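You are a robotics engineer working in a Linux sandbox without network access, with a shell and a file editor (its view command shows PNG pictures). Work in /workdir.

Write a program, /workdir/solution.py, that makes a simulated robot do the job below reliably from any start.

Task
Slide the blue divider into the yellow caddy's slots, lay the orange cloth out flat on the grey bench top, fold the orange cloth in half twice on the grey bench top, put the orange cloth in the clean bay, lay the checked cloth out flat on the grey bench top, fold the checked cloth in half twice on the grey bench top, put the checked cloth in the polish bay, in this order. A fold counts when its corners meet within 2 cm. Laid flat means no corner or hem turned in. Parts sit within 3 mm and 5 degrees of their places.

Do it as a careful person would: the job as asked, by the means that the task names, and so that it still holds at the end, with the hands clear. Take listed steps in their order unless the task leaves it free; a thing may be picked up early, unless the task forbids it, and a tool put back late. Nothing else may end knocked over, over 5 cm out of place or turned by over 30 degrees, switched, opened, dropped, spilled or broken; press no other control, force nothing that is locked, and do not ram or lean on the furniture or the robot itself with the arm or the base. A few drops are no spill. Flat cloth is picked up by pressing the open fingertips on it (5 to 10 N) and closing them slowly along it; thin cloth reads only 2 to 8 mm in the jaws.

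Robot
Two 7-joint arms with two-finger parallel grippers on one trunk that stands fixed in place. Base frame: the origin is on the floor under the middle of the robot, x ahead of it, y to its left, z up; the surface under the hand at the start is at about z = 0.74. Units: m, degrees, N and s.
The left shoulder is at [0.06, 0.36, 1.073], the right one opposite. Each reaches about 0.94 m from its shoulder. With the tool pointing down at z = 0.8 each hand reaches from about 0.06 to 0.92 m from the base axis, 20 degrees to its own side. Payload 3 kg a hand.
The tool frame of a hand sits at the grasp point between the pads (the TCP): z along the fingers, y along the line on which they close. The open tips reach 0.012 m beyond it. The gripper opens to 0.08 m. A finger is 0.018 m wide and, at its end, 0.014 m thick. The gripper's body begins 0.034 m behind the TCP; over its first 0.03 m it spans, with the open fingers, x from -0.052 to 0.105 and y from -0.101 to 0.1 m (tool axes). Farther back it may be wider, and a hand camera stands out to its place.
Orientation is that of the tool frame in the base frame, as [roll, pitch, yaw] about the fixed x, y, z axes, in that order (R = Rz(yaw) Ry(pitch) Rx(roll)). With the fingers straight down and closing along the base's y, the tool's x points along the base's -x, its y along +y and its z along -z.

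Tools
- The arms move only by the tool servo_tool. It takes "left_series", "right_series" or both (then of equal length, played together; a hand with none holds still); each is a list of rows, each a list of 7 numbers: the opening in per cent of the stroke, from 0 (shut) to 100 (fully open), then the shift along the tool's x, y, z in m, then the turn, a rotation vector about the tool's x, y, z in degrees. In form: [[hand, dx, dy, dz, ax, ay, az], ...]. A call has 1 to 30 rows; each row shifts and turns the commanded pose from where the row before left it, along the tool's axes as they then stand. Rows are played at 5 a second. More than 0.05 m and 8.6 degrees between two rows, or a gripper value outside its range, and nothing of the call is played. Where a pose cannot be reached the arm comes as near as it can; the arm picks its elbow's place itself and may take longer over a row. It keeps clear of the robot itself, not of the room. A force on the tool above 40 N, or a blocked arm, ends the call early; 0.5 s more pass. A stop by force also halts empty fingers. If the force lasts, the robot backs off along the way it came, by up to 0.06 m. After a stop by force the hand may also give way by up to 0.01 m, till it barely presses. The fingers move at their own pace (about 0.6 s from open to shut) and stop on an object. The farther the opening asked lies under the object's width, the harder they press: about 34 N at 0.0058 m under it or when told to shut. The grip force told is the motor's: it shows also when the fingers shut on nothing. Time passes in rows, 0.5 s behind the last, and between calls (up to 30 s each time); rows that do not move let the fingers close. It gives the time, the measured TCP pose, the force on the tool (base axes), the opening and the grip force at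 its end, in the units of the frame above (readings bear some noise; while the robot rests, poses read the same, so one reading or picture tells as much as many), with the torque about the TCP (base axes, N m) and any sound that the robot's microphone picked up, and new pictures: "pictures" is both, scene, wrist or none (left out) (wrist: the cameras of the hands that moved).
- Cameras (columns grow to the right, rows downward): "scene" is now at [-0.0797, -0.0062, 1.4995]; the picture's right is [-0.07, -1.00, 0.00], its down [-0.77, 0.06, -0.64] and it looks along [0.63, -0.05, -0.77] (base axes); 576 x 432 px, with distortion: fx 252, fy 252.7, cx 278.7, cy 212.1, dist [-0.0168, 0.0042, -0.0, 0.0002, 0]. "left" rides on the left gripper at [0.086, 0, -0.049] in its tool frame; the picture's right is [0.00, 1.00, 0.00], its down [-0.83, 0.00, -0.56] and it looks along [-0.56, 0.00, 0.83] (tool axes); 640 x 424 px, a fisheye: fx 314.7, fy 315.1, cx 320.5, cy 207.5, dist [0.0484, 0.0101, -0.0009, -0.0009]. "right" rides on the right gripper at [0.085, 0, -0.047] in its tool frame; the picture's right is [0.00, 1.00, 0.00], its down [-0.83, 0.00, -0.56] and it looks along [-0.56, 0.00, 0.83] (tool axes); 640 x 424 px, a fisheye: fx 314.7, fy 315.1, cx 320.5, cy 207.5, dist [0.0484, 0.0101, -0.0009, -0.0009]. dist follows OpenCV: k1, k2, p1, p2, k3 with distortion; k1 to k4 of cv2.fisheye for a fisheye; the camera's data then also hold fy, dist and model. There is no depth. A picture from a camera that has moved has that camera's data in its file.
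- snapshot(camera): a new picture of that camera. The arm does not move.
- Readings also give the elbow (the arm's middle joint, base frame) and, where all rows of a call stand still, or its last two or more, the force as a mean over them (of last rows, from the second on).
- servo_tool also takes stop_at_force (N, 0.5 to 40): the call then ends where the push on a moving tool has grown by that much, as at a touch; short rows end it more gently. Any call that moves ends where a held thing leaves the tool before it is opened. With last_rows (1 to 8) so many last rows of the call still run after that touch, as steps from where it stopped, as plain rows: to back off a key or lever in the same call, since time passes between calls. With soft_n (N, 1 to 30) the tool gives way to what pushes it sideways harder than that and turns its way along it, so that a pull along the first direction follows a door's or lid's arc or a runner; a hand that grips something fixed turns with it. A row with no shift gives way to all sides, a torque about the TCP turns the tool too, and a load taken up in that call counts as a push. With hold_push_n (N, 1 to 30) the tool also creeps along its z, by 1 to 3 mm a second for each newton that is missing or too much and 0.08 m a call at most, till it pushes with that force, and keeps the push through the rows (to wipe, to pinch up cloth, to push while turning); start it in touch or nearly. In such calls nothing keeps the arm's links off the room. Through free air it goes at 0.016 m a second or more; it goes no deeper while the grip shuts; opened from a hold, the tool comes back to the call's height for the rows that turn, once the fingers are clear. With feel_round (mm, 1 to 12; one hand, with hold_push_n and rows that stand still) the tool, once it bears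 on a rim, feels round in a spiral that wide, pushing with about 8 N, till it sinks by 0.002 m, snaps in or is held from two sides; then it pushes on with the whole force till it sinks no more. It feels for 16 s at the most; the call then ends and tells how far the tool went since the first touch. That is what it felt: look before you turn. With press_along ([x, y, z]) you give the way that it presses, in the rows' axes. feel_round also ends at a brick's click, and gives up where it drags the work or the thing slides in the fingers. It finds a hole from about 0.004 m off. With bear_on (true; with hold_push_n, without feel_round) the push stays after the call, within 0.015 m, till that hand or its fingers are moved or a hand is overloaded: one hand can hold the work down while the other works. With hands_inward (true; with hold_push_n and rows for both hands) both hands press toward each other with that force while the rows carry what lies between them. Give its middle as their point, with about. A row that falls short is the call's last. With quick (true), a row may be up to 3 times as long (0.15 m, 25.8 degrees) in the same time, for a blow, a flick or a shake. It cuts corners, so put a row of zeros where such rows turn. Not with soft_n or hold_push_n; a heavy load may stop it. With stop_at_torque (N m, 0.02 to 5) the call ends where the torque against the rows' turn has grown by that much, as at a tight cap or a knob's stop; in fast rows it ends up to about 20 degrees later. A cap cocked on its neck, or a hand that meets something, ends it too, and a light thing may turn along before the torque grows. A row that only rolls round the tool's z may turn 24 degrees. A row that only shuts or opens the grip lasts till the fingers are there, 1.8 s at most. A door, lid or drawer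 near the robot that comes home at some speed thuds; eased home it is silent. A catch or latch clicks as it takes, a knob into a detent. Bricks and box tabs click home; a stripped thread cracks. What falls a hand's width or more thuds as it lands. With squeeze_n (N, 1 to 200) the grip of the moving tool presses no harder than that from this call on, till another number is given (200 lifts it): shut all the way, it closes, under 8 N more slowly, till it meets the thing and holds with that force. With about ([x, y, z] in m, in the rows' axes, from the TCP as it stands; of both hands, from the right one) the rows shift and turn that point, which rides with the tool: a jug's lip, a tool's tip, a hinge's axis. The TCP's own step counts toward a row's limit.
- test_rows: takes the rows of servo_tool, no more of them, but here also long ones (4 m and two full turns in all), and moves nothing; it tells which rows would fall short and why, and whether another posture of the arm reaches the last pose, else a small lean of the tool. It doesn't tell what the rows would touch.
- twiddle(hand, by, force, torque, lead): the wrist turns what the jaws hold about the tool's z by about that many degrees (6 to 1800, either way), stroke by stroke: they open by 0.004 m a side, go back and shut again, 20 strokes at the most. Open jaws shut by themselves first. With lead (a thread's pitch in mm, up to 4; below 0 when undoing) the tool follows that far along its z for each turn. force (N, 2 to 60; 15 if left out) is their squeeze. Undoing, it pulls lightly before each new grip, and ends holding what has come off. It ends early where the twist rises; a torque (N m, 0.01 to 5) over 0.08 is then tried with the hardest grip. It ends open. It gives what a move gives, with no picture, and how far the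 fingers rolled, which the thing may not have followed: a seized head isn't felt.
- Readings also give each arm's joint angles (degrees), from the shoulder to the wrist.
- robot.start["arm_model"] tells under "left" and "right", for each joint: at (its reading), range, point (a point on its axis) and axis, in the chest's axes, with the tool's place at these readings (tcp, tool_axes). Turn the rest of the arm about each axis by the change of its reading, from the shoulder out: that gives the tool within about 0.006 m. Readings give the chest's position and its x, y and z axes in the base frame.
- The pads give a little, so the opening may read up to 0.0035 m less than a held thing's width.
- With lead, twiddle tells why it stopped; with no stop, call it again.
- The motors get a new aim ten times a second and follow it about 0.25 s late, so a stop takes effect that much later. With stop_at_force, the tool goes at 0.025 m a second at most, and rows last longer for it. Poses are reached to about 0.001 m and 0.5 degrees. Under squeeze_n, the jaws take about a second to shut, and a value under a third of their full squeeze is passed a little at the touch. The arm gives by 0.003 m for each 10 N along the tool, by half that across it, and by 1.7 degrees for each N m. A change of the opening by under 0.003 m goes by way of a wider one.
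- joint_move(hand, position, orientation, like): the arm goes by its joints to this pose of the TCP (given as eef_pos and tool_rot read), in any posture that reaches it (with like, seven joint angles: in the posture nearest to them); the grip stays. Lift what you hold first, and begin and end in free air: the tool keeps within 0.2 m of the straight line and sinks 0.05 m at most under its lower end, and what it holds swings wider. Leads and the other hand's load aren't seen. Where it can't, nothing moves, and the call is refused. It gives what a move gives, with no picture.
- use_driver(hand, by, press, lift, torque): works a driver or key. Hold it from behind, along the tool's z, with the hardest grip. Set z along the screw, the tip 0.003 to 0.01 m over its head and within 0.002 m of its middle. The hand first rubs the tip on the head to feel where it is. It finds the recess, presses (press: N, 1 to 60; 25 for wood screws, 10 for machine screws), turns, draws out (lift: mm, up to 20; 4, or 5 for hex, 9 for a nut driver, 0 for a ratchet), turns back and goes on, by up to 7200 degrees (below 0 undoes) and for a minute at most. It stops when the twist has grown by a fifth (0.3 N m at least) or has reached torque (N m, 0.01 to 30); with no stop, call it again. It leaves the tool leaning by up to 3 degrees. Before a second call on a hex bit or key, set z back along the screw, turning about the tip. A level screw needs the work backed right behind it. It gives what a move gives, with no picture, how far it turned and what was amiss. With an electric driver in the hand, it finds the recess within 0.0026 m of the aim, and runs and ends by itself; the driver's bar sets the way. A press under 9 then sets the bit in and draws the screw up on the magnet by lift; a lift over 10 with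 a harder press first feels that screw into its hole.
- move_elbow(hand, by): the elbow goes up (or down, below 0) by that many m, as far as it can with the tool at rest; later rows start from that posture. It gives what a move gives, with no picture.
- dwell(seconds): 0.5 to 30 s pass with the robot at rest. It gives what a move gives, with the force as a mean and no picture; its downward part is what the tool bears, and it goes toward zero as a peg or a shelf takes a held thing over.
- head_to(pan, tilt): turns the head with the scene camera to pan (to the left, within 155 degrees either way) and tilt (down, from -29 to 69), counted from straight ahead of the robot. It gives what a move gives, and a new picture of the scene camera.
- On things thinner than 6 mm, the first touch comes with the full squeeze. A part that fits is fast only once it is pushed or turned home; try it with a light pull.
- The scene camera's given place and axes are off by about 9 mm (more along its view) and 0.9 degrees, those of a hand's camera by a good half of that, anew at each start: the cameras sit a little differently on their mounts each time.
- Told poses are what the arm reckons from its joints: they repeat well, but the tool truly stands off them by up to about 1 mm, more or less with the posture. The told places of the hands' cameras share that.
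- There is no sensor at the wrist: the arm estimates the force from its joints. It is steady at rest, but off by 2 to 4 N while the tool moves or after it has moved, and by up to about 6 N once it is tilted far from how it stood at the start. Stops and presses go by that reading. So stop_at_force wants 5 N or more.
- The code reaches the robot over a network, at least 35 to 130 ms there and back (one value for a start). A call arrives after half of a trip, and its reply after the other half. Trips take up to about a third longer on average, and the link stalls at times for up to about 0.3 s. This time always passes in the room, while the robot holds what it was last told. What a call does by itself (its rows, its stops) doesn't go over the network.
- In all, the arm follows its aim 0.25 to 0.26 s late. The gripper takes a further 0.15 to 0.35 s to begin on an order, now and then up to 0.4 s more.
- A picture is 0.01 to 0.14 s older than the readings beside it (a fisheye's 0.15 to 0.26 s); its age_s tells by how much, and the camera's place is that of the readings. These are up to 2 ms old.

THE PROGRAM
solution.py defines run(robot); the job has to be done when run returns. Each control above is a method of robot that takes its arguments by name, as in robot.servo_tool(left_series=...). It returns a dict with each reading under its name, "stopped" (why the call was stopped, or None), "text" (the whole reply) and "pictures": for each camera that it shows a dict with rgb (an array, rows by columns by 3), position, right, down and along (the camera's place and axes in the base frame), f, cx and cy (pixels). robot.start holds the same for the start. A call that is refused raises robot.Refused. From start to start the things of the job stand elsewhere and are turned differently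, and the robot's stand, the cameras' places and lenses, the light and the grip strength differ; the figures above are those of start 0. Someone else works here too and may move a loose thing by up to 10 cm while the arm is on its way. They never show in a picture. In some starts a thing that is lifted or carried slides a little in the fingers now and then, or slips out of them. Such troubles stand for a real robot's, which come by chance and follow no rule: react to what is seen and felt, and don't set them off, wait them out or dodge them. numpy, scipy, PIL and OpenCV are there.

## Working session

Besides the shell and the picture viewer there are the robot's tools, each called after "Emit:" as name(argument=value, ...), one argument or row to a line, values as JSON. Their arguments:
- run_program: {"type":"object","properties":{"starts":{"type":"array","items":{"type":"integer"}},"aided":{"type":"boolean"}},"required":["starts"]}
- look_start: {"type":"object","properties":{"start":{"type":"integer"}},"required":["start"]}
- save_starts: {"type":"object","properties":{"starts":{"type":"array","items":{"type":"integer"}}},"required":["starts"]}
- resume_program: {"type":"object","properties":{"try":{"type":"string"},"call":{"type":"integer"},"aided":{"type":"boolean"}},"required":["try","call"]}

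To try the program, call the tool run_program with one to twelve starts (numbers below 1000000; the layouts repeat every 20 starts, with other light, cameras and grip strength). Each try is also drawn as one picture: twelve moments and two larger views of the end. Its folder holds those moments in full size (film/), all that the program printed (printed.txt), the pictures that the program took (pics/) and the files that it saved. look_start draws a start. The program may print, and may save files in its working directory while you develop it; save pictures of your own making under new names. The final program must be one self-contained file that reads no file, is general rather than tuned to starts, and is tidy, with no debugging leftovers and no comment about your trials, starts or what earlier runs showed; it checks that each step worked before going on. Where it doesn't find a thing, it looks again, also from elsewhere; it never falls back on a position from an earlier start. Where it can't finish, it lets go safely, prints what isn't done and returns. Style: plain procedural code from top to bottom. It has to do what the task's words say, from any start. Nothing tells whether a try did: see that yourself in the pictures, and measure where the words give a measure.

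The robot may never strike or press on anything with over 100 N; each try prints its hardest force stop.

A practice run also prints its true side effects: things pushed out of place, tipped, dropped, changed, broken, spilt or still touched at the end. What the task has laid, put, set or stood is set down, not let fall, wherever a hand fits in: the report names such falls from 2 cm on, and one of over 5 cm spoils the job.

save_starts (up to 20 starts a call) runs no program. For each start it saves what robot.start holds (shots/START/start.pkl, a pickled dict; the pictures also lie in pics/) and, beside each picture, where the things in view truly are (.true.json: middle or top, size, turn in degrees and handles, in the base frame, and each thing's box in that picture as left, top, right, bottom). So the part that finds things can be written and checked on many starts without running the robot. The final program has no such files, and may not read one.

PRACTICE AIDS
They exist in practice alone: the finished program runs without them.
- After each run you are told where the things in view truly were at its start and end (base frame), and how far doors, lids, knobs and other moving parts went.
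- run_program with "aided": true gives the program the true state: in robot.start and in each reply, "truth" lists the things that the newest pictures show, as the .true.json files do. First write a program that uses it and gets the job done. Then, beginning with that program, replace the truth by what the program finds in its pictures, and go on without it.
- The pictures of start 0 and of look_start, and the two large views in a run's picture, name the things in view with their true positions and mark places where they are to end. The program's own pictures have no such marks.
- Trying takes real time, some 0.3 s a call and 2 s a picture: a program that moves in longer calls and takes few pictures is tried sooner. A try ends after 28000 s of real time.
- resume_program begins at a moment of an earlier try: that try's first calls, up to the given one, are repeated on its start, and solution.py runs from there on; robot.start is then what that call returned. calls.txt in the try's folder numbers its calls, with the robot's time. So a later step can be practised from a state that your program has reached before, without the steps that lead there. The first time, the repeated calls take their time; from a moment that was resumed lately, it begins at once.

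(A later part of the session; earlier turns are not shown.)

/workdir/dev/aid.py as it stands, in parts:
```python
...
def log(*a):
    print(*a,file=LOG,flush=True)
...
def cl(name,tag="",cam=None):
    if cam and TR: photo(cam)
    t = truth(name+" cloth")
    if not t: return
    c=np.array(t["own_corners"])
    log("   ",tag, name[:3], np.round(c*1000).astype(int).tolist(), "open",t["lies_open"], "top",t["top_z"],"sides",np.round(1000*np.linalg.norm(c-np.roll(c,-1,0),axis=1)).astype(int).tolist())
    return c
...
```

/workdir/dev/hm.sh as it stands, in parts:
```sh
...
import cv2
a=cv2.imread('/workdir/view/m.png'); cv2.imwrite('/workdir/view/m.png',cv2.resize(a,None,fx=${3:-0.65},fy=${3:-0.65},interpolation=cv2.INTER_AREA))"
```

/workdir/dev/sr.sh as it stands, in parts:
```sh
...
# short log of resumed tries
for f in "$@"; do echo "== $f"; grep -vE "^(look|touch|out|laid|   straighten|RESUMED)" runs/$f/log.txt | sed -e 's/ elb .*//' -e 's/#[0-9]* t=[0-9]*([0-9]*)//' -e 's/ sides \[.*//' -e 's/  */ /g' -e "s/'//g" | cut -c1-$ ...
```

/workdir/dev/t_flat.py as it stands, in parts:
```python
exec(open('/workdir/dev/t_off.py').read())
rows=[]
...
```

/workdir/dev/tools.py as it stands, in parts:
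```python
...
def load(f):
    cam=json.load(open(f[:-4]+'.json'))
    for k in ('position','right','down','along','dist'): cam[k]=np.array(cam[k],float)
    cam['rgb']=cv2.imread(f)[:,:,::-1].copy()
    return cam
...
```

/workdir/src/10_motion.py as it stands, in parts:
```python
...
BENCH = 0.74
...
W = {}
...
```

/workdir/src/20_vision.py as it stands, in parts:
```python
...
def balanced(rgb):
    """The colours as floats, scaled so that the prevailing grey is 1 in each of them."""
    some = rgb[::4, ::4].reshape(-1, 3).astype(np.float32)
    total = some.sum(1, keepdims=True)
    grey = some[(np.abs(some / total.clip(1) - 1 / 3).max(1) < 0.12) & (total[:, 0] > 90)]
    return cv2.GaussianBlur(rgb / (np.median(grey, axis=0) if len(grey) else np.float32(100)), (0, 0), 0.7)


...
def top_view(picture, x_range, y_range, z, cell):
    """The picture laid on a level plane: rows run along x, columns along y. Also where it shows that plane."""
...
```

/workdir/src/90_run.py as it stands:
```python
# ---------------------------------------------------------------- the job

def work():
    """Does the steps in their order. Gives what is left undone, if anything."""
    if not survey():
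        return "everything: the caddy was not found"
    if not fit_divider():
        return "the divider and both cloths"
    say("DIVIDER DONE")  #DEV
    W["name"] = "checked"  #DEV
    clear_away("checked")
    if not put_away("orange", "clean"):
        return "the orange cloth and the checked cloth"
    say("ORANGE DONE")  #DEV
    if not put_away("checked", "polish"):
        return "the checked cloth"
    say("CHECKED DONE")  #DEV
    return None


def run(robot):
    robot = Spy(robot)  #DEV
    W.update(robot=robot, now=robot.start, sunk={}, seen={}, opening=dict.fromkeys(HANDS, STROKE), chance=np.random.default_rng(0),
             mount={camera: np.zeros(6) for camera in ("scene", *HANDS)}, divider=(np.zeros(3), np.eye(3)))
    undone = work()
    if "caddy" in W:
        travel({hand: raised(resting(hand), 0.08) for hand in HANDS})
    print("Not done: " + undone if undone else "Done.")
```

```bash
cd /workdir; cat dev/t_off.py; cat > dev/t_pick.py <<'EOF'
# t_pick.py RUN:START:LOOK ... : top views of these looks, cropped round the cloth
exec(open('/workdir/dev/t_off.py').read())
T=[]; S=int(sys.argv[1])
for a in sys.argv[2:]:
    r,s,k=map(int,a.split(':')); D=pickle.load(open('/workdir/runs/%03d_start%d/top%02d.pkl'%(r,s,k),'rb')); W.update(D['W']); o=D['outline']
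    c=(o.min(0)+o.max(0))/2; h=0.18; cell=2*h/S
    v,_=top_view(W['picture'],(c[0]-h,c[0]+h+cell),(c[1]-h,c[1]+h+cell),BENCH+0.003,cell)
    v=np.clip(balanced(v)*150,0,255).astype(np.uint8)[:S,:S,::-1].copy()
    for p in (D['truth'] or {}).get('own_corners',[]): cv2.circle(v,(int((p[1]-c[1]+h)/cell),int((p[0]-c[0]+h)/cell)),4,(0,255,255),1)
    v=v[::-1,::-1].copy(); cv2.putText(v,a,(2,14),0,0.5,(255,255,255),1); T.append(v)
n=1920//S
while len(T)%n and len(T)>n: T.append(T[0]*0)
cv2.imwrite('/workdir/view/m.png',np.vstack([np.hstack(T[i:i+n]) for i in range(0,len(T),n)]))
EOF
python3 dev/t_pick.py 400 35:104:10 35:106:9 35:103:11 35:105:23 35:101:11 35:104:6 35:105:6 35:109:20
```

```text
import os; os.chdir('/tmp')
import sys,pickle,json,glob,time
exec(''.join(open(f).read() for f in sorted(glob.glob('/workdir/src/[0-8]*.py'))))
def log(*a): print(*a)
def loadp(f):
    cam=json.load(open(f[:-4]+'.json'))
    for k in ('position','right','down','along','dist'): cam[k]=np.array(cam[k],float)
    cam['rgb']=cv2.imread(f)[:,:,::-1].copy(); cam['name']=f[:-4].split('_')[-1]
    return cam
def reset(): W.clear(); W.update(mount={c: np.zeros(6) for c in ("scene", *HANDS)}, divider=(np.zeros(3), np.eye(3)),seen={})
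```

View /workdir/view/m.png

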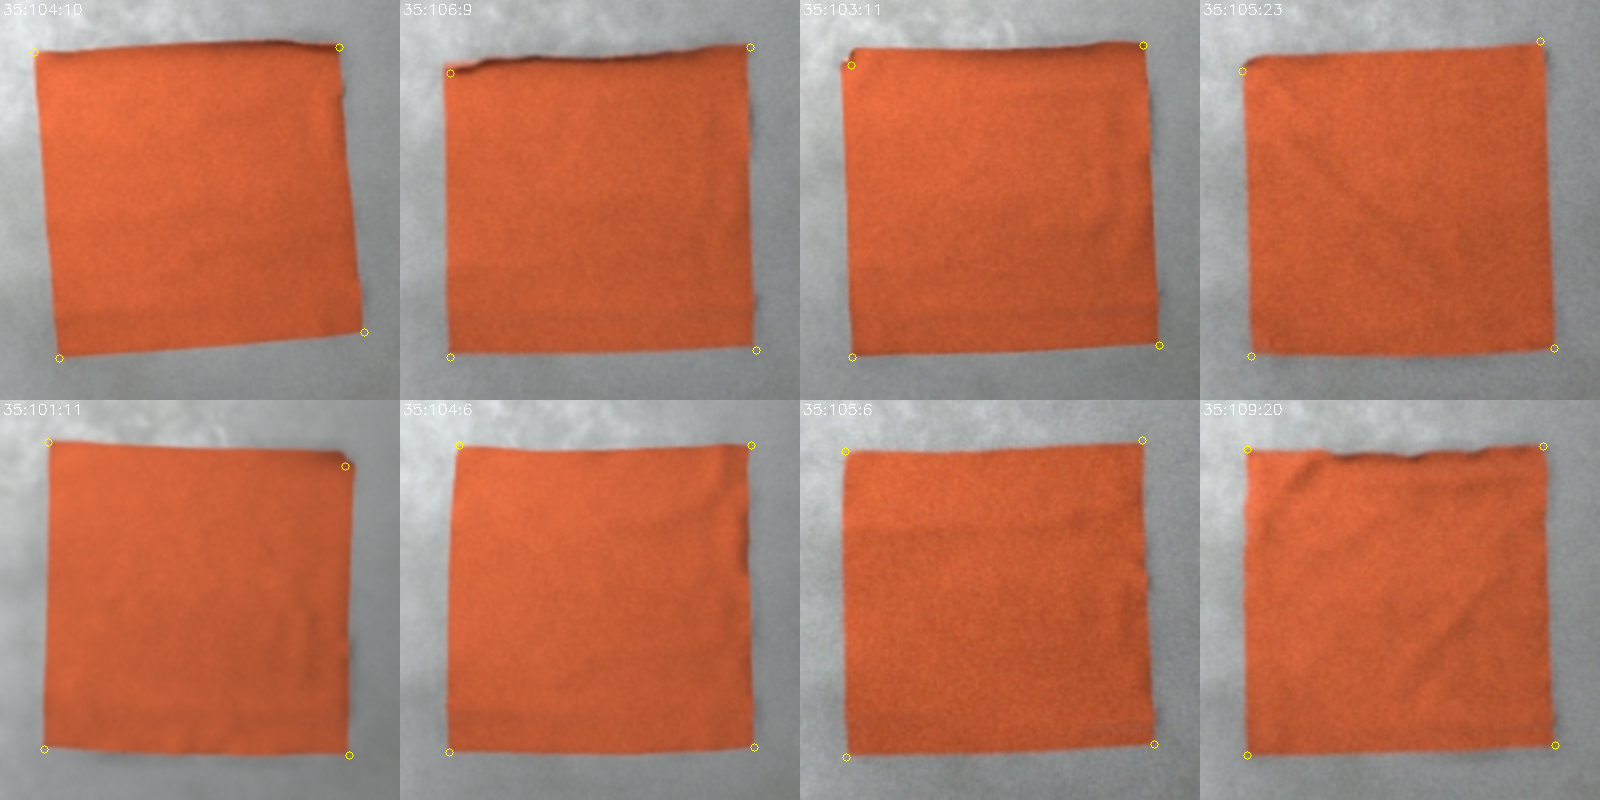

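```bash
cd /workdir; cat > dev/t_fl2.py <<'EOF'
import re,glob,sys,numpy as np
C=lambda x:np.array(eval(re.search(r'\[\[.*?\]\]',x).group(0)),float)
for f in sorted(glob.glob('/workdir/runs/%s_start*/log.txt'%sys.argv[1])):
    L=open(f).read().split('\n'); out=[]; last=''
    for i,l in enumerate(L):
        if l.startswith('hem '): last+='h'+l.split()[1]
        if l.startswith('pair score'): last+='p'
        if l.startswith('draw'): last+='d'
        if l.startswith('turn'): last+='t'
        if 'flat?' in l:
            s=[x for x in L[:i] if ' seen ' in x][-1]; lk=[x for x in L[:i] if x.startswith('look')][-1][4:6]
            a=C(s); S=np.linalg.norm(a[:,:2]-np.roll(a[:,:2],-1,0),axis=1); sh=[x for x in L[:i] if x.startswith('state')][-1].split()[3]
            ok='*' if L[i+1].startswith('FOLD') else ''
            out.append('%s [%s%s %s b%s s%s m%d z%d]'%(last,lk,ok,sh[1:],l.split()[2].split('.')[0],l.split()[4].split('.')[0],S.min(),1000*float(re.search(r'top (\S+)',s).group(1))-740)); last=''
    print(f.split('/')[-2][-3:],' '.join(out))
EOF
python3 dev/t_fl2.py 035
```

```text
100 
101 pp [05 .97 b8 s4 m260 z15] h2 [07 .98 b9 s4 m259 z11] h2 [09 .98 b10 s3 m258 z11] h2 [11* .98 b7 s3 m260 z12] ppppppph2 [23* .98 b4 s2 m270 z9]
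102 ppph2 [08* .00 b3 s3 m275 z5] dpp [17* .96 b7 s5 m262 z12] ppppph2 [28* .97 b4 s6 m264 z8]
103 pp [05 .95 b11 s2 m256 z16] h2 [07 .97 b10 s3 m260 z12] h2 [09 .98 b9 s5 m263 z12] h2 [11* .98 b8 s3 m263 z11]  [12 .93 b10 s3 m243 z14] h2 [14* .98 b7 s4 m262 z11]  [15 .93 b9 s3 m234 z15] h2 [17* .98 b7 s4 m263 z11] ppph2 [28* .97 b5 s4 m261 z10]
104 ph2 [06* .97 b6 s3 m263 z5] pp [10* .98 b6 s4 m257 z17]  [11 .95 b6 s3 m252 z16] h2 [13* .98 b6 s4 m257 z14]  [14 .96 b10 s6 m250 z14] h2 [16 .97 b9 s5 m256 z14] h2 [18* .97 b8 s4 m255 z14]  [19 .95 b10 s6 m247 z14] h2 [21 .97 b9 s5 m255 z14] h2 [23* .97 b8 s5 m255 z14]  [24 .95 b10 s5 m246 z14] h2 [27 .97 b11 s7 m255 z14] h2 [29 .97 b9 s5 m255 z14]
105 ph2 [06* .97 b4 s4 m267 z6] ppph2 [13* .97 b6 s4 m271 z10] ppppph2 [23* .97 b6 s3 m256 z12]
106 pp [05 .93 b5 s3 m254 z15] h2 [07 .95 b4 s5 m258 z15] h2 [09* .95 b6 s3 m256 z15]  [10 .94 b8 s4 m248 z15] h2 [12* .96 b6 s4 m255 z15]  [13 .94 b8 s4 m248 z15] h2 [15* .95 b7 s7 m255 z15] ppp [21* .96 b8 s3 m265 z15] pppph2 [31* .97 b6 s5 m269 z7]
107 ppp [06 .92 b5 s4 m255 z17] h2 [08 .93 b5 s3 m259 z15] h2 [10 .93 b5 s3 m259 z15] h2 [12 .93 b6 s4 m260 z14] h2 [14 .94 b7 s4 m258 z15] p [15 .95 b8 s7 m264 z16] t [16 .95 b4 s5 m261 z15] h0dpppppppp [26 .93 b19 s6 m249 z25] t [27 .92 b14 s7 m256 z19] h2 [29 .96 b9 s3 m262 z11] h2 [31* .96 b6 s4 m266 z9]
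108 ph2 [06* .97 b7 s5 m263 z8] dppph2 [15* .99 b5 s4 m272 z11] pp [23 .97 b8 s4 m253 z17] h2 [25 .97 b11 s2 m253 z15] h2 [27 .98 b13 s3 m252 z15] h0 [31* .99 b5 s2 m272 z8]
109 ppddppppppppt [16 .91 b8 s8 m253 z20] h2 [18 .94 b5 s13 m257 z15] h2 [20* .96 b4 s6 m266 z13] pp [24 .93 b4 s8 m253 z15] h2 [26 .95 b5 s5 m254 z15] h2 [28 .95 b5 s5 m253 z15]
110 
111 ppph2 [08* .98 b4 s3 m274 z5] pp [13* .96 b6 s2 m260 z15] pppph0p [24 .91 b5 s6 m254 z24] h2 [26* .98 b6 s2 m273 z6] pph2 [32* .97 b4 s3 m268 z11]
```

```bash
cd /workdir; for s in 110 104; do echo == $s; sed -n '1,/DIVIDER DONE/p' runs/035_start$s/log.txt | sed -e 's/ elb .*//' -e 's/np.float64//g' -e 's/  */ /g' | cut -c1-175 | head -62; done
```

```text
== 110
labels 5.75
survey 0.15 [0.4738 0.1505 0.0779] true [0.475, 0.15, 0.767] front 0.246 wall -0.640 {'clean': np.float32(0.095), 'polish': np.float32(-0.095)} [-1.4 -4.5 -8.2 -0.4 0.8 0.1] [
divider found 0.14 [0.4876 0.35 0.7795] 31.7 ([0.49, 0.349, 0.78], -58.0, 0)
divider near [0.4887 0.3483 0.7795] 31.6 ([0.49, 0.349, 0.78], -58.0, 0)
gripped [-0.0213 -0.0005 0.0138] [22.6 -6. ] [0.4884 0.3476 0.7795] ([0.49, 0.349, 0.78], -58.0, 0)
held [0. 6.3] [ 0.4736 0.1504 -0.0038] ([0.49, 0.349, 0.869], -58.0, 0)
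put back #23 t=36(92) | L [0.4699, 0.337, 0.7933] F[-0.3, 0.7, 2.8] w3.7
divider found 0.12 [0.4882 0.349 0.7795] 31.7 ([0.49, 0.348, 0.78], -58.0, 0)
divider near [0.489 0.3474 0.7795] 31.5 ([0.49, 0.348, 0.78], -58.0, 0)
gripped [-0.0215 -0.0004 0.0128] [22.4 0.5] [0.489 0.347 0.7795] ([0.49, 0.348, 0.78], -58.0, 0)
held [0. 0.2] [0.4738 0.1502 0.0285] ([0.49, 0.348, 0.871], -58.0, 0)
held [0.1 0.2] [0.4738 0.1502 0.0285] ([0.475, 0.148, 0.872], -180.0, 0)
held [0.1 0.4] [0.4737 0.1502 0.0929] ([0.475, 0.148, 0.872], -180.0, 0)
held [0.1 0.3] [0.4734 0.1501 0.0537] ([0.475, 0.149, 0.843], -180.0, 0)
held [0.1 0.4] [0.4735 0.1502 0.1476] ([0.474, 0.149, 0.834], 180.0, 0)
aimed #47 t=65(167) | L [0.4742, 0.1716, 0.845] F[-0.8, -1.6, -1.6] w3.7
held [2.8 5.5] [0.4735 0.1502 0.1476] ([0.475, 0.147, 0.819], -180.0, 6)
blocked #49 t=67(175) | L [0.4747, 0.1712, 0.8292] F[-1.7, 1.3, 2.2] w3.7
held [1.5 4.1] [0.4738 0.1499 0.0675] ([0.475, 0.147, 0.849], -180.0, 5)
put back #53 t=78(204) | L [0.47, 0.3355, 0.7952] F[0.0, -0.3, -0.9] w3.7
divider found 0.13 [0.4897 0.3494 0.7795] 31.9 ([0.492, 0.348, 0.78], -58.0, 0)
divider near [0.4905 0.3479 0.7795] 31.7 ([0.492, 0.348, 0.78], -58.0, 0)
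gripped [-0.0212 -0.0001 0.0126] [22.5 -5.1] [0.4903 0.347 0.7795] ([0.492, 0.348, 0.78], -58.0, 0)
held [0.1 5.6] [0.4738 0.1503 0.0312] ([0.491, 0.348, 0.871], -58.0, 0)
put back #71 t=105(260) | L [0.4719, 0.3363, 0.7924] F[-0.3, -0.5, -0.1] w3.7
divider found 0.13 [0.4892 0.3491 0.7795] 32.0 ([0.492, 0.348, 0.78], -58.0, 0)
divider near [0.4905 0.347 0.7795] 31.8 ([0.492, 0.348, 0.78], -58.0, 0)
gripped [-0.0214 -0.0003 0.0134] [22.6 -9.5] [0.49 0.3469 0.7795] ([0.491, 0.348, 0.78], -58.0, 0)
held [ 0. 10.3] [0.4732 0.1506 0.0221] ([0.492, 0.347, 0.87], -58.0, 0)
put back #89 t=132(323) | L [0.471, 0.3351, 0.7931] F[-3.1, -1.4, 2.3] w3.7
divider found 0.12 [0.4893 0.348 0.7795] 32.0 ([0.491, 0.347, 0.78], -58.0, 0)
divider near [0.4901 0.3462 0.7795] 31.9 ([0.491, 0.347, 0.78], -58.0, 0)
gripped [-0.0214 -0.0007 0.0135] [22.7 1.2] [0.4899 0.3457 0.7795] ([0.491, 0.347, 0.78], -58.0, 0)
held [0. 0.2] [ 0.4737 0.1503 -0.0109] ([0.491, 0.347, 0.869], -58.0, 0)
held [0.1 0.7] [ 0.4737 0.1503 -0.0109] ([0.474, 0.148, 0.872], 180.0, 1)
held [0.1 0.7] [ 0.4738 0.1509 -0.3688] ([0.474, 0.148, 0.872], 180.0, 0)
held [0.1 0.9] [0.4735 0.1497 0.0628] ([0.475, 0.149, 0.843], -180.0, 1)
held [0.1 0.9] [0.4736 0.1498 0.0213] ([0.475, 0.149, 0.834], -180.0, 0)
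aimed #113 t=160(403) | L [0.4745, 0.1714, 0.8452] F[0.4, -0.3, -0.7] w3.7
held [2.6 5.3] [0.4736 0.1498 0.0213] ([0.475, 0.148, 0.82], 180.0, 6)
blocked #115 t=162(410) | L [0.4744, 0.1712, 0.8299] F[-1.0, 1.0, 2.7] w3.7
held [1.5 4.3] [0.4738 0.1499 0.0548] ([0.474, 0.148, 0.849], 180.0, 5)
put back #119 t=173(437) | L [0.472, 0.3346, 0.8113] F[-1.1, -1.9, 0.6] w3.7
divider found 0.14 [0.4915 0.3509 0.7795] 32.5 ([0.493, 0.35, 0.78], -58.0, 0)
divider near [0.4924 0.3491 0.7795] 32.3 ([0.493, 0.35, 0.78], -58.0, 0)
gripped [-0.0206 -0.0005 0.0134] [22.9 1.2] [0.4919 0.3484 0.7795] ([0.494, 0.349, 0.78], -58.0, 0)
held [10.2 7.5] [0.4738 0.1503 0.0259] ([0.478, 0.34, 0.833], -58.0, 36)
 STOP call 136 stopped in row 7 (left hand): the held thing left the tool; the commanded pose is now the measured one
 SHORT [[0.001, 0.0, 0.0, 0.059, 0.2, 0.2]] stopped in row 7 (left hand): the held thing left the tool; the commanded pose is now the measured one
put back #137 t=198(494) | L [0.4736, 0.3375, 0.826] F[-1.4, -0.4, -1.7] w0.0
divider found 0.12 [0.4133 0.3018 0.7795] 32.0 ([0.414, 0.301, 0.778], -59.0, 3)
divider near [0.4171 0.3033 0.7795] 31.1 ([0.414, 0.301, 0.778], -59.0, 3)
gripped [-0.0208 0.0018 0.0124] [22.6 9.5] [0.4156 0.3046 0.7795] ([0.414, 0.301, 0.778], -59.0, 3)
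held [1.9 2. ] [0.4737 0.1504 0.0101] ([0.413, 0.301, 0.869], -59.0, 3)
put back #155 t=225(557) | L [0.3982, 0.2924, 0.8072] F[-0.4, -0.4, -1.5] w3.7
== 104
labels 5.81
survey 0.19 [0.5251 0.2014 0.1288] true [0.525, 0.2, 0.767] front 0.295 wall -0.591 {'clean': np.float32(0.095), 'polish': np.float32(-0.095)} [-1.4 -0.1 0.8 -0.1 -0.6 0. ] [ 
divider found 0.14 [0.4398 0.3712 0.7795] -0.6 ([0.44, 0.369, 0.78], -91.0, 0)
divider near [0.4403 0.3702 0.7795] -0.7 ([0.44, 0.369, 0.78], -91.0, 0)
gripped [-0.0216 0.0003 0.014 ] [26.9 9.8] [0.4399 0.3699 0.7795] ([0.44, 0.37, 0.78], -91.0, 0)
held [0. 0.1] [0.5251 0.2016 0.1231] ([0.44, 0.37, 0.869], -91.0, 0)
held [0.1 0.4] [0.5251 0.2016 0.1231] ([0.524, 0.202, 0.873], -180.0, 0)
held [0.1 0.4] [0.5254 0.2011 0.1102] ([0.524, 0.201, 0.873], -180.0, 0)
held [0.1 0.1] [0.5253 0.2012 0.1474] ([0.525, 0.2, 0.842], 180.0, 0)
held [0.1 0.1] [0.5254 0.2014 0.164 ] ([0.524, 0.2, 0.834], 180.0, 0)
aimed #29 t=40(110) | L [0.5256, 0.2233, 0.8447] F[0.5, -0.7, 0.1] w3.8
held [1.2 1.3] [0.5254 0.2014 0.164 ] ([0.524, 0.201, 0.817], -180.0, 1)
blocked #31 t=43(119) | L [0.5247, 0.2232, 0.83] F[1.5, -1.1, 0.4] w3.8
held [0.4 1.4] [0.5255 0.2011 0.0721] ([0.525, 0.201, 0.848], -180.0, 1)
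held [0.4 1.6] [0.5254 0.2009 0.1279] ([0.524, 0.2, 0.843], 180.0, 2)
held [0.4 1.5] [0.5253 0.2011 0.2026] ([0.525, 0.201, 0.835], -180.0, 1)
aimed #38 t=48(140) | L [0.5251, 0.2219, 0.8454] F[0.4, 1.2, -0.2] w3.8
held [2.7 4.3] [0.5253 0.2011 0.2026] ([0.525, 0.2, 0.819], -180.0, 6)
blocked #40 t=51(149) | L [0.5253, 0.2236, 0.8301] F[1.4, -0.9, 2.1] w3.8
held [2. 4.2] [0.5256 0.2011 0.1436] ([0.524, 0.2, 0.849], -180.0, 5)
put back #44 t=61(173) | L [0.4185, 0.37, 0.7961] F[0.2, -0.9, 1.6] w3.8
divider found 0.17 [0.4419 0.3709 0.7795] -0.4 ([0.442, 0.369, 0.78], -90.0, 0)
divider near [0.443 0.3703 0.7795] -0.4 ([0.442, 0.369, 0.78], -90.0, 0)
gripped [-0.021 0.0004 0.0127] [27.2 10.4] [0.442 0.3702 0.7795] ([0.442, 0.37, 0.78], -90.0, 0)
held [0. 0.2] [0.525 0.2012 0.1031] ([0.442, 0.37, 0.871], -90.0, 0)
held [0. 0.6] [0.525 0.2012 0.1031] ([0.525, 0.199, 0.873], -180.0, 0)
held [0.1 0.5] [0.5252 0.2012 0.162 ] ([0.525, 0.2, 0.873], -180.0, 0)
held [0.1 0.5] [0.5252 0.2012 0.1666] ([0.524, 0.201, 0.843], 180.0, 0)
held [0.1 0.4] [0.5254 0.2011 0.1216] ([0.524, 0.2, 0.834], -180.0, 1)
aimed #68 t=91(243) | L [0.5255, 0.2221, 0.8445] F[0.8, -0.4, -0.5] w3.8
held [1.1 0.4] [0.5254 0.2011 0.1216] ([0.525, 0.2, 0.816], 180.0, 0)
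blocked #70 t=94(253) | L [0.5255, 0.2222, 0.8279] F[0.7, -0.6, -0.1] w3.8
held [0.1 0.3] [0.5254 0.201 0.1023] ([0.525, 0.2, 0.848], 180.0, 0)
held [0.1 0.4] [0.5253 0.2011 0.0359] ([0.524, 0.2, 0.843], -180.0, 0)
held [0.1 0.4] [0.5255 0.2009 0.0674] ([0.525, 0.2, 0.833], 180.0, 1)
aimed #77 t=99(271) | L [0.5249, 0.2216, 0.8444] F[1.4, -0.9, -0.3] w3.8
held [0.9 0.4] [0.5255 0.2009 0.0674] ([0.525, 0.2, 0.816], 180.0, 0)
pushed #80 t=105(286) | L [0.5249, 0.2214, 0.7905] F[-0.4, -0.1, 0.4] w3.8
seated 0.08 [ 0.0002 -0.0004 -0.0022] 0.1 ([0.524, 0.2, 0.778], 180.0, 0)
DIVIDER DONE #84 t=112(300) | L [0.4697, 0.2205, 0.9844] F[0.0, -2.3, -0.1] w79.8 | R [0.6001, -0.3588, 0.9518] F[0.4, 0.8, 1.9] w80.1
```

```bash
cd /workdir; cat > dev/t_dv.py <<'EOF'
import re,glob,sys,numpy as np
for f in sorted(glob.glob('/workdir/runs/%s_start*/log.txt'%sys.argv[1])):
    L=open(f).read().split('\n'); out=[]
    for i,l in enumerate(L):
        if l.startswith('survey'): c=np.array(eval(re.search(r'true (\[.*?\])',l).group(1))); e=np.array(re.search(r'\[(.*?)\]',l).group(1).split(),float); out.append('cad %s'%np.round(1000*(e-c)[:2],1))
        T=lambda x:eval(x[x.rindex('(['):])
        if l.startswith('aimed') and '([' in L[i-1]:
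            t=np.mean([T(x)[0] for x in L[i-2:i]],0); n=L[i+1]
            out.append('aim %s -> %s%s'%(np.round(1000*(t-c)[:2],1),re.sub(' +',' ',n[5:n.index(']')+1]) if n.startswith('held') else 'stop','t%d'%T(n)[2] if n.startswith('held') else ''))
        if l.startswith('pushed'): out.append('PUSHED')
        if l.startswith('put back'): out.append('back')
        if l.startswith('DIVIDER DONE'): out.append(l.split()[3]); break
    print(f.split('/')[-2][-3:],' | '.join(out))
EOF
python3 dev/t_dv.py 035;  sed -n '1,/DIVIDER DONE/p' runs/035_start100/log.txt | sed -e 's/ elb .*//' -e 's/np.float64//g' -e 's/  */ /g' | cut -c1-150 | grep -vE "^divider (found|near)" | head -40
```

```text
100 cad [0.6 0.4] | back | back | back | back | back | back | back
101 cad [ 1.  -0.3] | aim [0. 0.] -> [0.7 0.1]t0 | PUSHED | t=55(141)
102 cad [-0.2  0.6] | aim [-1.  0.] -> [0.7 0.2]t0 | PUSHED | t=54(140)
103 cad [0.9 0.2] | aim [0. 0.] -> [0.8 0.2]t0 | PUSHED | t=53(136)
104 cad [0.1 1.4] | aim [-0.5  0. ] -> [1.2 1.3]t1 | aim [-0.5  0.5] -> [2.7 4.3]t6 | back | aim [-1.   0.5] -> [1.1 0.4]t0 | aim [-0.5  0. ] -> [0.9 0.4]t0 | PUSHED | t=112(300)
105 cad [ 0.6 -0.9] | aim [0.5 0.5] -> [0.1 0.1]t0 | PUSHED | t=49(133)
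106 cad [0.7 1.2] | aim [-1.  0.] -> [0.6 0.1]t0 | PUSHED | t=51(134)
107 cad [1.2 1.1] | aim [1.  0.5] -> [0.8 0. ]t0 | PUSHED | t=50(134)
108 cad [0.5 1.2] | aim [ 0.  -0.5] -> [0.7 0.1]t0 | PUSHED | t=55(143)
109 cad [0.2 0.9] | aim [-1.5  1. ] -> stop | back | aim [-1.  0.] -> [0.5 0. ]t0 | PUSHED | t=93(247)
110 cad [-1.2  0.5] | back | aim [-0.5 -1. ] -> [2.8 5.5]t6 | back | back | back | aim [ 0. -1.] -> [2.6 5.3]t6 | back | back | back
111 cad [-0.9  1. ] | aim [-1. -1.] -> [0.7 0.5]t0 | PUSHED | t=53(143)
labels 5.93
survey 0.16 [ 0.4756 0.2504 -0.087 ] true [0.475, 0.25, 0.767] front 0.248 wall -0.542 {'clean': np.float32(0.095), 'polish': np.float32(-0.095)} [ 3.
gripped [-0.0214 0.0013 0.0125] [32.6 7.8] [0.4881 0.4223 0.7795] ([0.488, 0.421, 0.78], -70.0, 0)
held [0. 3.8] [ 0.4754 0.2505 -0.1579] ([0.488, 0.422, 0.87], -71.0, 0)
held [0.2 8.3] [ 0.4754 0.2505 -0.1579] ([0.475, 0.252, 0.873], -180.0, 0)
put back #25 t=46(117) | L [0.4688, 0.4143, 0.8074] F[0.4, 0.8, -0.3] w3.6
gripped [-0.0215 0.0013 0.0131] [32.7 9.4] [0.4879 0.4241 0.7795] ([0.488, 0.423, 0.78], -71.0, 0)
held [0. 5.1] [ 0.4751 0.2506 -0.1413] ([0.489, 0.423, 0.87], -71.0, 0)
put back #43 t=74(181) | L [0.4681, 0.4158, 0.7928] F[-0.4, 0.9, 0.7] w3.6
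gripped [-0.0212 0.0014 0.013 ] [32.7 9.3] [0.4873 0.4256 0.7795] ([0.488, 0.425, 0.78], -71.0, 1)
held [ 3.5 18.1] [ 0.4754 0.2507 -0.1689] ([0.471, 0.419, 0.834], -71.0, 41)
put back #61 t=101(240) | L [0.4685, 0.4176, 0.815] F[-0.3, 0.6, -0.2] w3.2
gripped [-0.0208 0.0016 0.0121] [33.2 9.2] [0.4931 0.4299 0.7795] ([0.494, 0.429, 0.78], -71.0, 0)
held [0. 3.1] [ 0.4752 0.2507 -0.1558] ([0.493, 0.428, 0.871], -71.0, 0)
held [0.1 4.2] [ 0.4752 0.2507 -0.1558] ([0.474, 0.252, 0.872], 180.0, 0)
held [0.1 5.7] [ 0.4754 0.2501 -0.0959] ([0.474, 0.252, 0.872], 180.0, 0)
put back #82 t=136(321) | L [0.4721, 0.4216, 0.7919] F[0.1, 0.0, 1.1] w3.6
gripped [-0.0211 0.0014 0.0136] [32.9 7.8] [0.4912 0.4299 0.7795] ([0.492, 0.429, 0.78], -72.0, 0)
held [0. 4.] [ 0.4756 0.2505 -0.1458] ([0.49, 0.429, 0.869], -71.0, 0)
held [0. 0.] [ 0.4756 0.2505 -0.1458] ([0.474, 0.252, 0.872], -180.0, 0)
held [0. 1.1] [ 0.4753 0.2503 -0.6147] ([0.474, 0.252, 0.872], 180.0, 0)
held [0.2 3.3] [ 0.4752 0.2501 -0.1098] ([0.474, 0.251, 0.843], 179.0, 0)
held [0.2 5.5] [ 0.4753 0.2503 -0.0994] ([0.475, 0.251, 0.834], 180.0, 0)
put back #107 t=174(414) | L [0.4707, 0.4226, 0.7935] F[0.1, 0.7, 0.2] w3.6
gripped [-0.0215 0.0017 0.0128] [32.7 7.5] [0.4897 0.4319 0.7795] ([0.49, 0.431, 0.78], -71.0, 0)
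held [0. 0.5] [ 0.4755 0.251 -0.135 ] ([0.49, 0.43, 0.87], -71.0, 0)
held [0.1 8.7] [ 0.4755 0.251 -0.135 ] ([0.474, 0.252, 0.873], 180.0, 0)
put back #127 t=208(487) | L [0.4693, 0.4233, 0.8084] F[0.4, 1.8, 2.2] w3.6
gripped [-0.0205 0.0017 0.0127] [32.9 4.5] [0.4825 0.4332 0.7795] ([0.483, 0.432, 0.78], -72.0, 0)
held [0. 6.6] [ 0.4756 0.2506 -0.1417] ([0.483, 0.431, 0.87], -71.0, 0)
put back #145 t=235(546) | L [0.4646, 0.4242, 0.8083] F[1.2, 0.5, 0.8] w3.6
```

```bash
cd /workdir; for r in 005 006 007 009 012; do echo "== $r"; for d in runs/${r}_start*; do if [ -f $d/log.txt ]; then n=$(grep -ciE "put back|slid[^e]|left the tool|lost" <(sed -n '1,/DIVIDER DONE\|look01/p' $d/log.txt)); echo -n "${d##*start}:$n/$(grep -c '^gripped\|^held' $d/log.txt) "; fi; done; echo; done; grep -h "left the tool" runs/035_start*/log.txt | grep STOP | cut -c1-100 | sort | uniq -c | sort -rn | head -20; grep -c "SET DOWN" runs/035_start*/log.txt | tr '\n' ' '
```

```text
== 005
0:0/0 1:0/0 10:0/0 11:1/0 2:0/0 3:0/0 4:1/0 5:1/0 6:0/0 7:0/0 8:0/0 9:1/0 
== 006
0:0/1 1:0/8 10:0/7 11:0/8 2:0/8 3:0/8 4:2/8 5:0/8 6:0/8 7:0/8 8:0/8 9:0/8 
== 007
0:0/29 1:0/6 10:0/21 11:0/30 2:0/6 3:0/6 4:0/9 5:0/6 6:0/6 7:0/6 8:0/9 9:0/6 
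== 009
0:0/0 1:0/0 10:0/0 11:0/0 2:0/0 3:0/0 4:0/0 5:0/0 6:0/0 7:0/0 8:0/0 9:0/0 
== 012
0:0/0 1:0/0 10:0/0 11:0/0 2:0/0 3:0/0 4:0/0 5:0/0 6:0/0 7:0/0 8:0/0 9:0/0 
      2    STOP call 59 stopped in row 9 (right hand): the held thing left the tool; the commanded pose is n
      1    STOP call 92 stopped in row 11 (right hand): the held thing left the tool; the commanded pose is 
      1    STOP call 87 stopped in row 10 (left hand): the held thing left the tool; the commanded pose is n
      1    STOP call 59 stopped in row 8 (right hand): the held thing left the tool; the commanded pose is n
      1    STOP call 351 stopped in row 7 (left hand): the held thing left the tool; the commanded pose is n
      1    STOP call 342 stopped in row 9 (right hand): the held thing left the tool; the commanded pose is 
      1    STOP call 342 stopped in row 10 (right hand): the held thing left the tool; the commanded pose is
      1    STOP call 341 stopped in row 10 (left hand): the held thing left the tool; the commanded pose is 
      1    STOP call 336 stopped in row 11 (right hand): the held thing left the tool; the commanded pose is
      1    STOP call 333 stopped in row 10 (left hand): the held thing left the tool; the commanded pose is 
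      1    STOP call 326 stopped in row 10 (left hand): the held thing left the tool; the commanded pose is 
      1    STOP call 324 stopped in row 9 (right hand): the held thing left the tool; the commanded pose is 
      1    STOP call 317 stopped in row 11 (left hand): the held thing left the tool; the commanded pose is 
      1    STOP call 310 stopped in row 10 (right hand): the held thing left the tool; the commanded pose is
      1    STOP call 302 stopped in row 8 (left hand): the held thing left the tool; the commanded pose is n
      1    STOP call 293 stopped in row 5 (right hand): the held thing left the tool; the commanded pose is 
      1    STOP call 292 stopped in row 5 (right hand): the held thing left the tool; the commanded pose is 
      1    STOP call 264 stopped in row 10 (left hand): the held thing left the tool; the commanded pose is 
      1    STOP call 260 stopped in row 11 (left hand): the held thing left the tool; the commanded pose is 
      1    STOP call 248 stopped in row 11 (right hand): the held thing left the tool; the commanded pose is
runs/035_start100/log.txt:0 runs/035_start101/log.txt:0 runs/035_start102/log.txt:0 runs/035_start103/log.txt:0 runs/035_start104/log.txt:0 runs/035_start105/log.txt:0 runs/035_start106/log.txt:0 runs/035_start107/log.txt:1 runs/035_start108/log.txt:0 runs/035_start109/log.txt:2 runs/035_start110/log.txt:0 runs/035_start111/log.txt:0 
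```

```bash
cd /workdir; for d in runs/006_start* runs/007_start* runs/009_start*; do f=$d/log.txt; [ -f $f ] || continue; x=$(sed -n '1,/DIVIDER DONE\|look01/p' $f | grep -iE "put back|slid[^e]|left the tool|lost" | head -1); if [ -n "$x" ]; then echo "== $d"; sed -n '1,/DIVIDER DONE\|look01/p' $f | sed -e 's/ elb .*//' -e 's/np.float64//g' -e 's/  */ /g' | cut -c1-170 | tail -n +3 | head -12; fi; done | head -70
```

```text
== runs/006_start4
survey 0.34 [0.5258 0.2001 0.0225] true [0.525, 0.2, 0.767] front 0.296 wall -0.592 {'clean': np.float32(0.095), 'polish': np.float32(-0.095)} [ 3.4 -1.3 3.6 0.3 -0.6 0.1
divider found 0.49 [0.4346 0.3702 0.78 ] -0.6 ([0.44, 0.369, 0.78], -91.0, 0)
divider near [0.4346 0.3706 0.78 ] -0.9 ([0.44, 0.369, 0.78], -91.0, 0)
 STOP call 19 stopped in row 5 (left hand): the held thing left the tool; the commanded pose is now the measured one
 SHORT [[0.0, 0.001, 0.0, 0.006, 0.2, 0.2]] stopped in row 5 (left hand): the held thing left the tool; the commanded pose is now the measured one
divider found 0.39 [0.4379 0.3707 0.78 ] -0.8 ([0.438, 0.37, 0.78], -91.0, 0)
divider near [0.4392 0.3713 0.7799] -1.1 ([0.438, 0.37, 0.78], -91.0, 0)
held 0.65 ['caddy', 'label', 'label', 'caddy', 'label', 'caddy', 'label', 'divider', 'divider'] caddy [ 0.5248 0.201 -0.0456] div [0.5263 0.1969 0.8484] [-0.0027 0.0001 0
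aimed #34 t=53(83) | L [0.5257, 0.2038, 0.8546] F[-1.0, -0.2, -2.5] w3.5
blocked #35 t=55(86) | L [0.5253, 0.2025, 0.846] F[-0.9, -1.7, -2.9] w3.5
held 0.62 ['caddy', 'label', 'caddy', 'label', 'label', 'caddy', 'label', 'divider', 'divider'] caddy [ 0.5247 0.2009 -0.0767] div [0.525 0.2011 0.8502] [-0.0023 0.0001 0
aimed #42 t=62(100) | L [0.5248, 0.2041, 0.8537] F[2.0, 0.4, -0.4] w3.5
```

```bash
cd /workdir; ls; wc -l src/*; cat build.sh; cat src/10_motion.py
```

```text
__pycache__
build.sh
dev
pics
runs
shots
solution.py
src
start0
view
  181 src/10_motion.py
  322 src/20_vision.py
  143 src/30_divider.py
  134 src/40_cloth.py
  135 src/50_handling.py
  180 src/60_flat.py
  150 src/70_fold.py
   28 src/90_run.py
 1273 total
#!/bin/bash
# build.sh dev [runfile] | final
cd /workdir/src
if [ "$1" = final ]; then cat [0-8]*.py 90_run.py | grep -v '#DEV' > ../solution.py
else cat [0-8]*.py ../dev/aid.py ../dev/res.py ${2:-90_run.py} > ../solution.py; fi
python3 -m py_compile ../solution.py && wc -l ../solution.py
import cv2
import numpy as np
from scipy.optimize import least_squares
from scipy.spatial.transform import Rotation

# Measures of the bench, the parts and the hands (m).
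BENCH = 0.74
FLOOR = BENCH + 0.004
CADDY = np.array([0.3793, 0.1995, 0.054])
LABEL = np.array([0.0402, 0.12, 0.0])
BAY = 0.095
DIVIDER = np.array([0.189, 0.004, 0.067])
OFF_MIDDLE = 0.022
CLOTH = 0.274
TIP = 0.012
FINGER = 0.018
STROKE = 0.08
PRESS = 0.0022
PINCH = 0.04
LENS = np.array([0.086, 0.0, -0.049])
SHOULDER = {"left": np.array([0.06, 0.36]), "right": np.array([0.06, -0.36])}
MID_HEADING = {"left": -55.0, "right": 55.0}
HANDS = ("left", "right")

# Steps that fail are tried again until the robot's clock shows this many seconds.
PATIENCE = 3600

# What is known of the robot and the room during a run.
W = {}


# ---------------------------------------------------------------- moving
# A pose is [x, y, z, heading, lean, roll]. With no lean or roll the fingers point
# down, close across the heading, and the hand's camera looks along the heading.

def unit(v):
    return v / np.linalg.norm(v)


def bearing(v):
    return np.degrees(np.arctan2(v[1], v[0]))


def toward(heading):
    return np.array([np.cos(np.radians(heading)), np.sin(np.radians(heading))])


def wrap(angle, middle, span=360.0):
    return (angle - middle + span / 2) % span - span / 2 + middle


def spin(heading):
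    return Rotation.from_euler("z", heading, degrees=True).as_matrix()


def tool_axes(p):
    return Rotation.from_euler("ZYX", [p[3], -p[4], p[5]], degrees=True).as_matrix() * [-1, 1, -1]


def pose(hand):
    axes = Rotation.from_euler("xyz", W["now"][hand + "_tool_rot"], degrees=True).as_matrix()
    heading, pitch, roll = Rotation.from_matrix(axes * [-1, 1, -1]).as_euler("ZYX", degrees=True)
    return np.array([*W["now"][hand + "_eef_pos"], wrap(heading, MID_HEADING[hand]), -pitch, roll])


def above(xy, height, heading, lean=0.0, roll=0.0):
    """The pose with the fingertips this high over the bench."""
    under = TIP * np.cos(np.radians(lean)) + FINGER / 2 * abs(np.sin(np.radians(lean)))
    return np.array([xy[0], xy[1], BENCH + under + height, heading, lean, roll])


def lens_at(x, y, z, heading, lean=-24.0):
    """The pose that brings the hand's camera to this place."""
    p = np.array([x, y, z, heading, lean, 0.0])
    p[:3] -= tool_axes(p) @ LENS
    return p


def raised(p, by):
    return p + [0, 0, by, 0, 0, 0]


def play(paths, openings=None, pressing=False, **options):
    """Plays up to 30 poses a hand, one to a row. With no openings for the rows, those in W["opening"] hold.

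    A pressing hand stays above its last pose, and its next rows count from that pose.
    """
    for hand, path in paths.items():
        last, rows = raised(pose(hand), -W["sunk"].pop(hand, 0.0)), []
        for i, p in enumerate(path):
            if openings is not None:
                W["opening"][hand] = float(openings[i])
            axes = tool_axes(last)
            turn = Rotation.from_matrix(axes.T @ tool_axes(p)).as_rotvec(degrees=True)
            rows.append([100 * W["opening"][hand] / STROKE, *(axes.T @ (p[:3] - last[:3])).tolist(), *turn.tolist()])
            last = p
        options[hand + "_series"] = rows
    W["now"] = W["robot"].servo_tool(**options)
    if pressing and not W["now"]["stopped"]:
        W["sunk"].update({hand: np.clip(pose(hand)[2] - path[-1][2], 0, 0.008) for hand, path in paths.items()})
    return W["now"]["stopped"]


def move(ways, step=0.042, rest=0, **options):
    """Takes each hand through its poses, the hands in step. True if all arrive."""
    ways = {hand: np.atleast_2d(way) for hand, way in ways.items()}
    paths = {hand: [pose(hand)] for hand in ways}
    for i in range(max(len(way) for way in ways.values())):
        legs = {hand: way[min(i, len(way) - 1)] - paths[hand][-1] for hand, way in ways.items()}
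        count = max(max(np.linalg.norm(d[:3]) / step, np.abs(d[3:]).sum() / 8.4) for d in legs.values())
        count = max(1, int(np.ceil(count)))
        for hand, d in legs.items():
            paths[hand] += [paths[hand][-1] + d * (k + 1) / count for k in range(count)]
    paths = {hand: path[1:] + path[-1:] * rest for hand, path in paths.items()}
    lead = next(iter(paths))
    while paths[lead]:
        part = {hand: path[:30] for hand, path in paths.items()}
        stopped, done = play(part, **options), 30
        off = [np.abs(pose(hand) - path[-1]) for hand, path in part.items()]
        if stopped and "left the tool" in stopped and held(ways):
            # A thick pinch of cloth has only settled in the fingers.
            done = max(1, np.argmin([np.abs(p - pose(lead))[:3].sum() for p in part[lead]]))
        elif stopped or max(max(d[:3].max() / 0.008, d[3:].max() / 4) for d in off) > 1:
            if not (stopped and "as much as" in stopped): log("   SHORT", np.round(off, 3).tolist(), W["now"]["text"].split("\n")[-1][:250])  #DEV
            return False
        paths = {hand: path[done:] for hand, path in paths.items()}
    return True


def grip(hands, opening, rows=1, **options):
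    """Sets the opening of these hands, which stand still."""
    for hand in hands:
        W["opening"][hand] = opening
    return play({hand: [pose(hand)] * rows for hand in hands}, **options)


def width(hand):
    return W["now"][hand + "_grip_width"]


def held(hands):
    return all(0.0012 < width(hand) < 0.02 for hand in hands)


def let_go(hands, opening=0.035):
    grip(hands, opening)
    move({hand: raised(pose(hand), 0.06) for hand in hands}, step=0.025)


def straighten(hand):
    """Swings the elbow back over the line from the shoulder to the hand, away from the wall."""
    p, q = pose(hand), W["now"][hand + "_joint angles"]
    aim, mirror = bearing(p[:2] - SHOULDER[hand]), -1 if hand == "left" else 1
    like = [mirror * aim, q[1], 0.0, q[3], 0.0, q[5], mirror * (aim - p[3])]
    log("   straighten", hand, q)  #DEV
    try:
        W["now"] = W["robot"].joint_move(hand=hand, position=p[:3].tolist(), orientation=W["now"][hand + "_tool_rot"], like=[float(a) for a in like])
    except W["robot"].Refused:
        log("   REFUSED")  #DEV
        pass


def travel(goals, height=0.10, **options):
    """Brings free hands to their goals, the fingertips at least this high on the way."""
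    ways, level = {}, BENCH + TIP + height
    for hand, goal in goals.items():
        if abs(W["now"][hand + "_joint angles"][2]) > {"left": 45, "right": 18}[hand]:
            move({hand: raised(pose(hand), max(0, level - pose(hand)[2]))})
            straighten(hand)
        way = np.atleast_2d(goal)
        start = pose(hand)
        ways[hand] = [raised(start, max(0, level - start[2])), raised(way[0], max(0, level - way[0][2])), *way]
    return move(ways, **options)


def resting(hand):
    """Where a hand waits, out of the other's way."""
    y = W["caddy"][1]
    return above([0.52, y - 0.04], 0.16, -90) if hand == "left" else above([0.60, y - 0.56], 0.20, 80)
```

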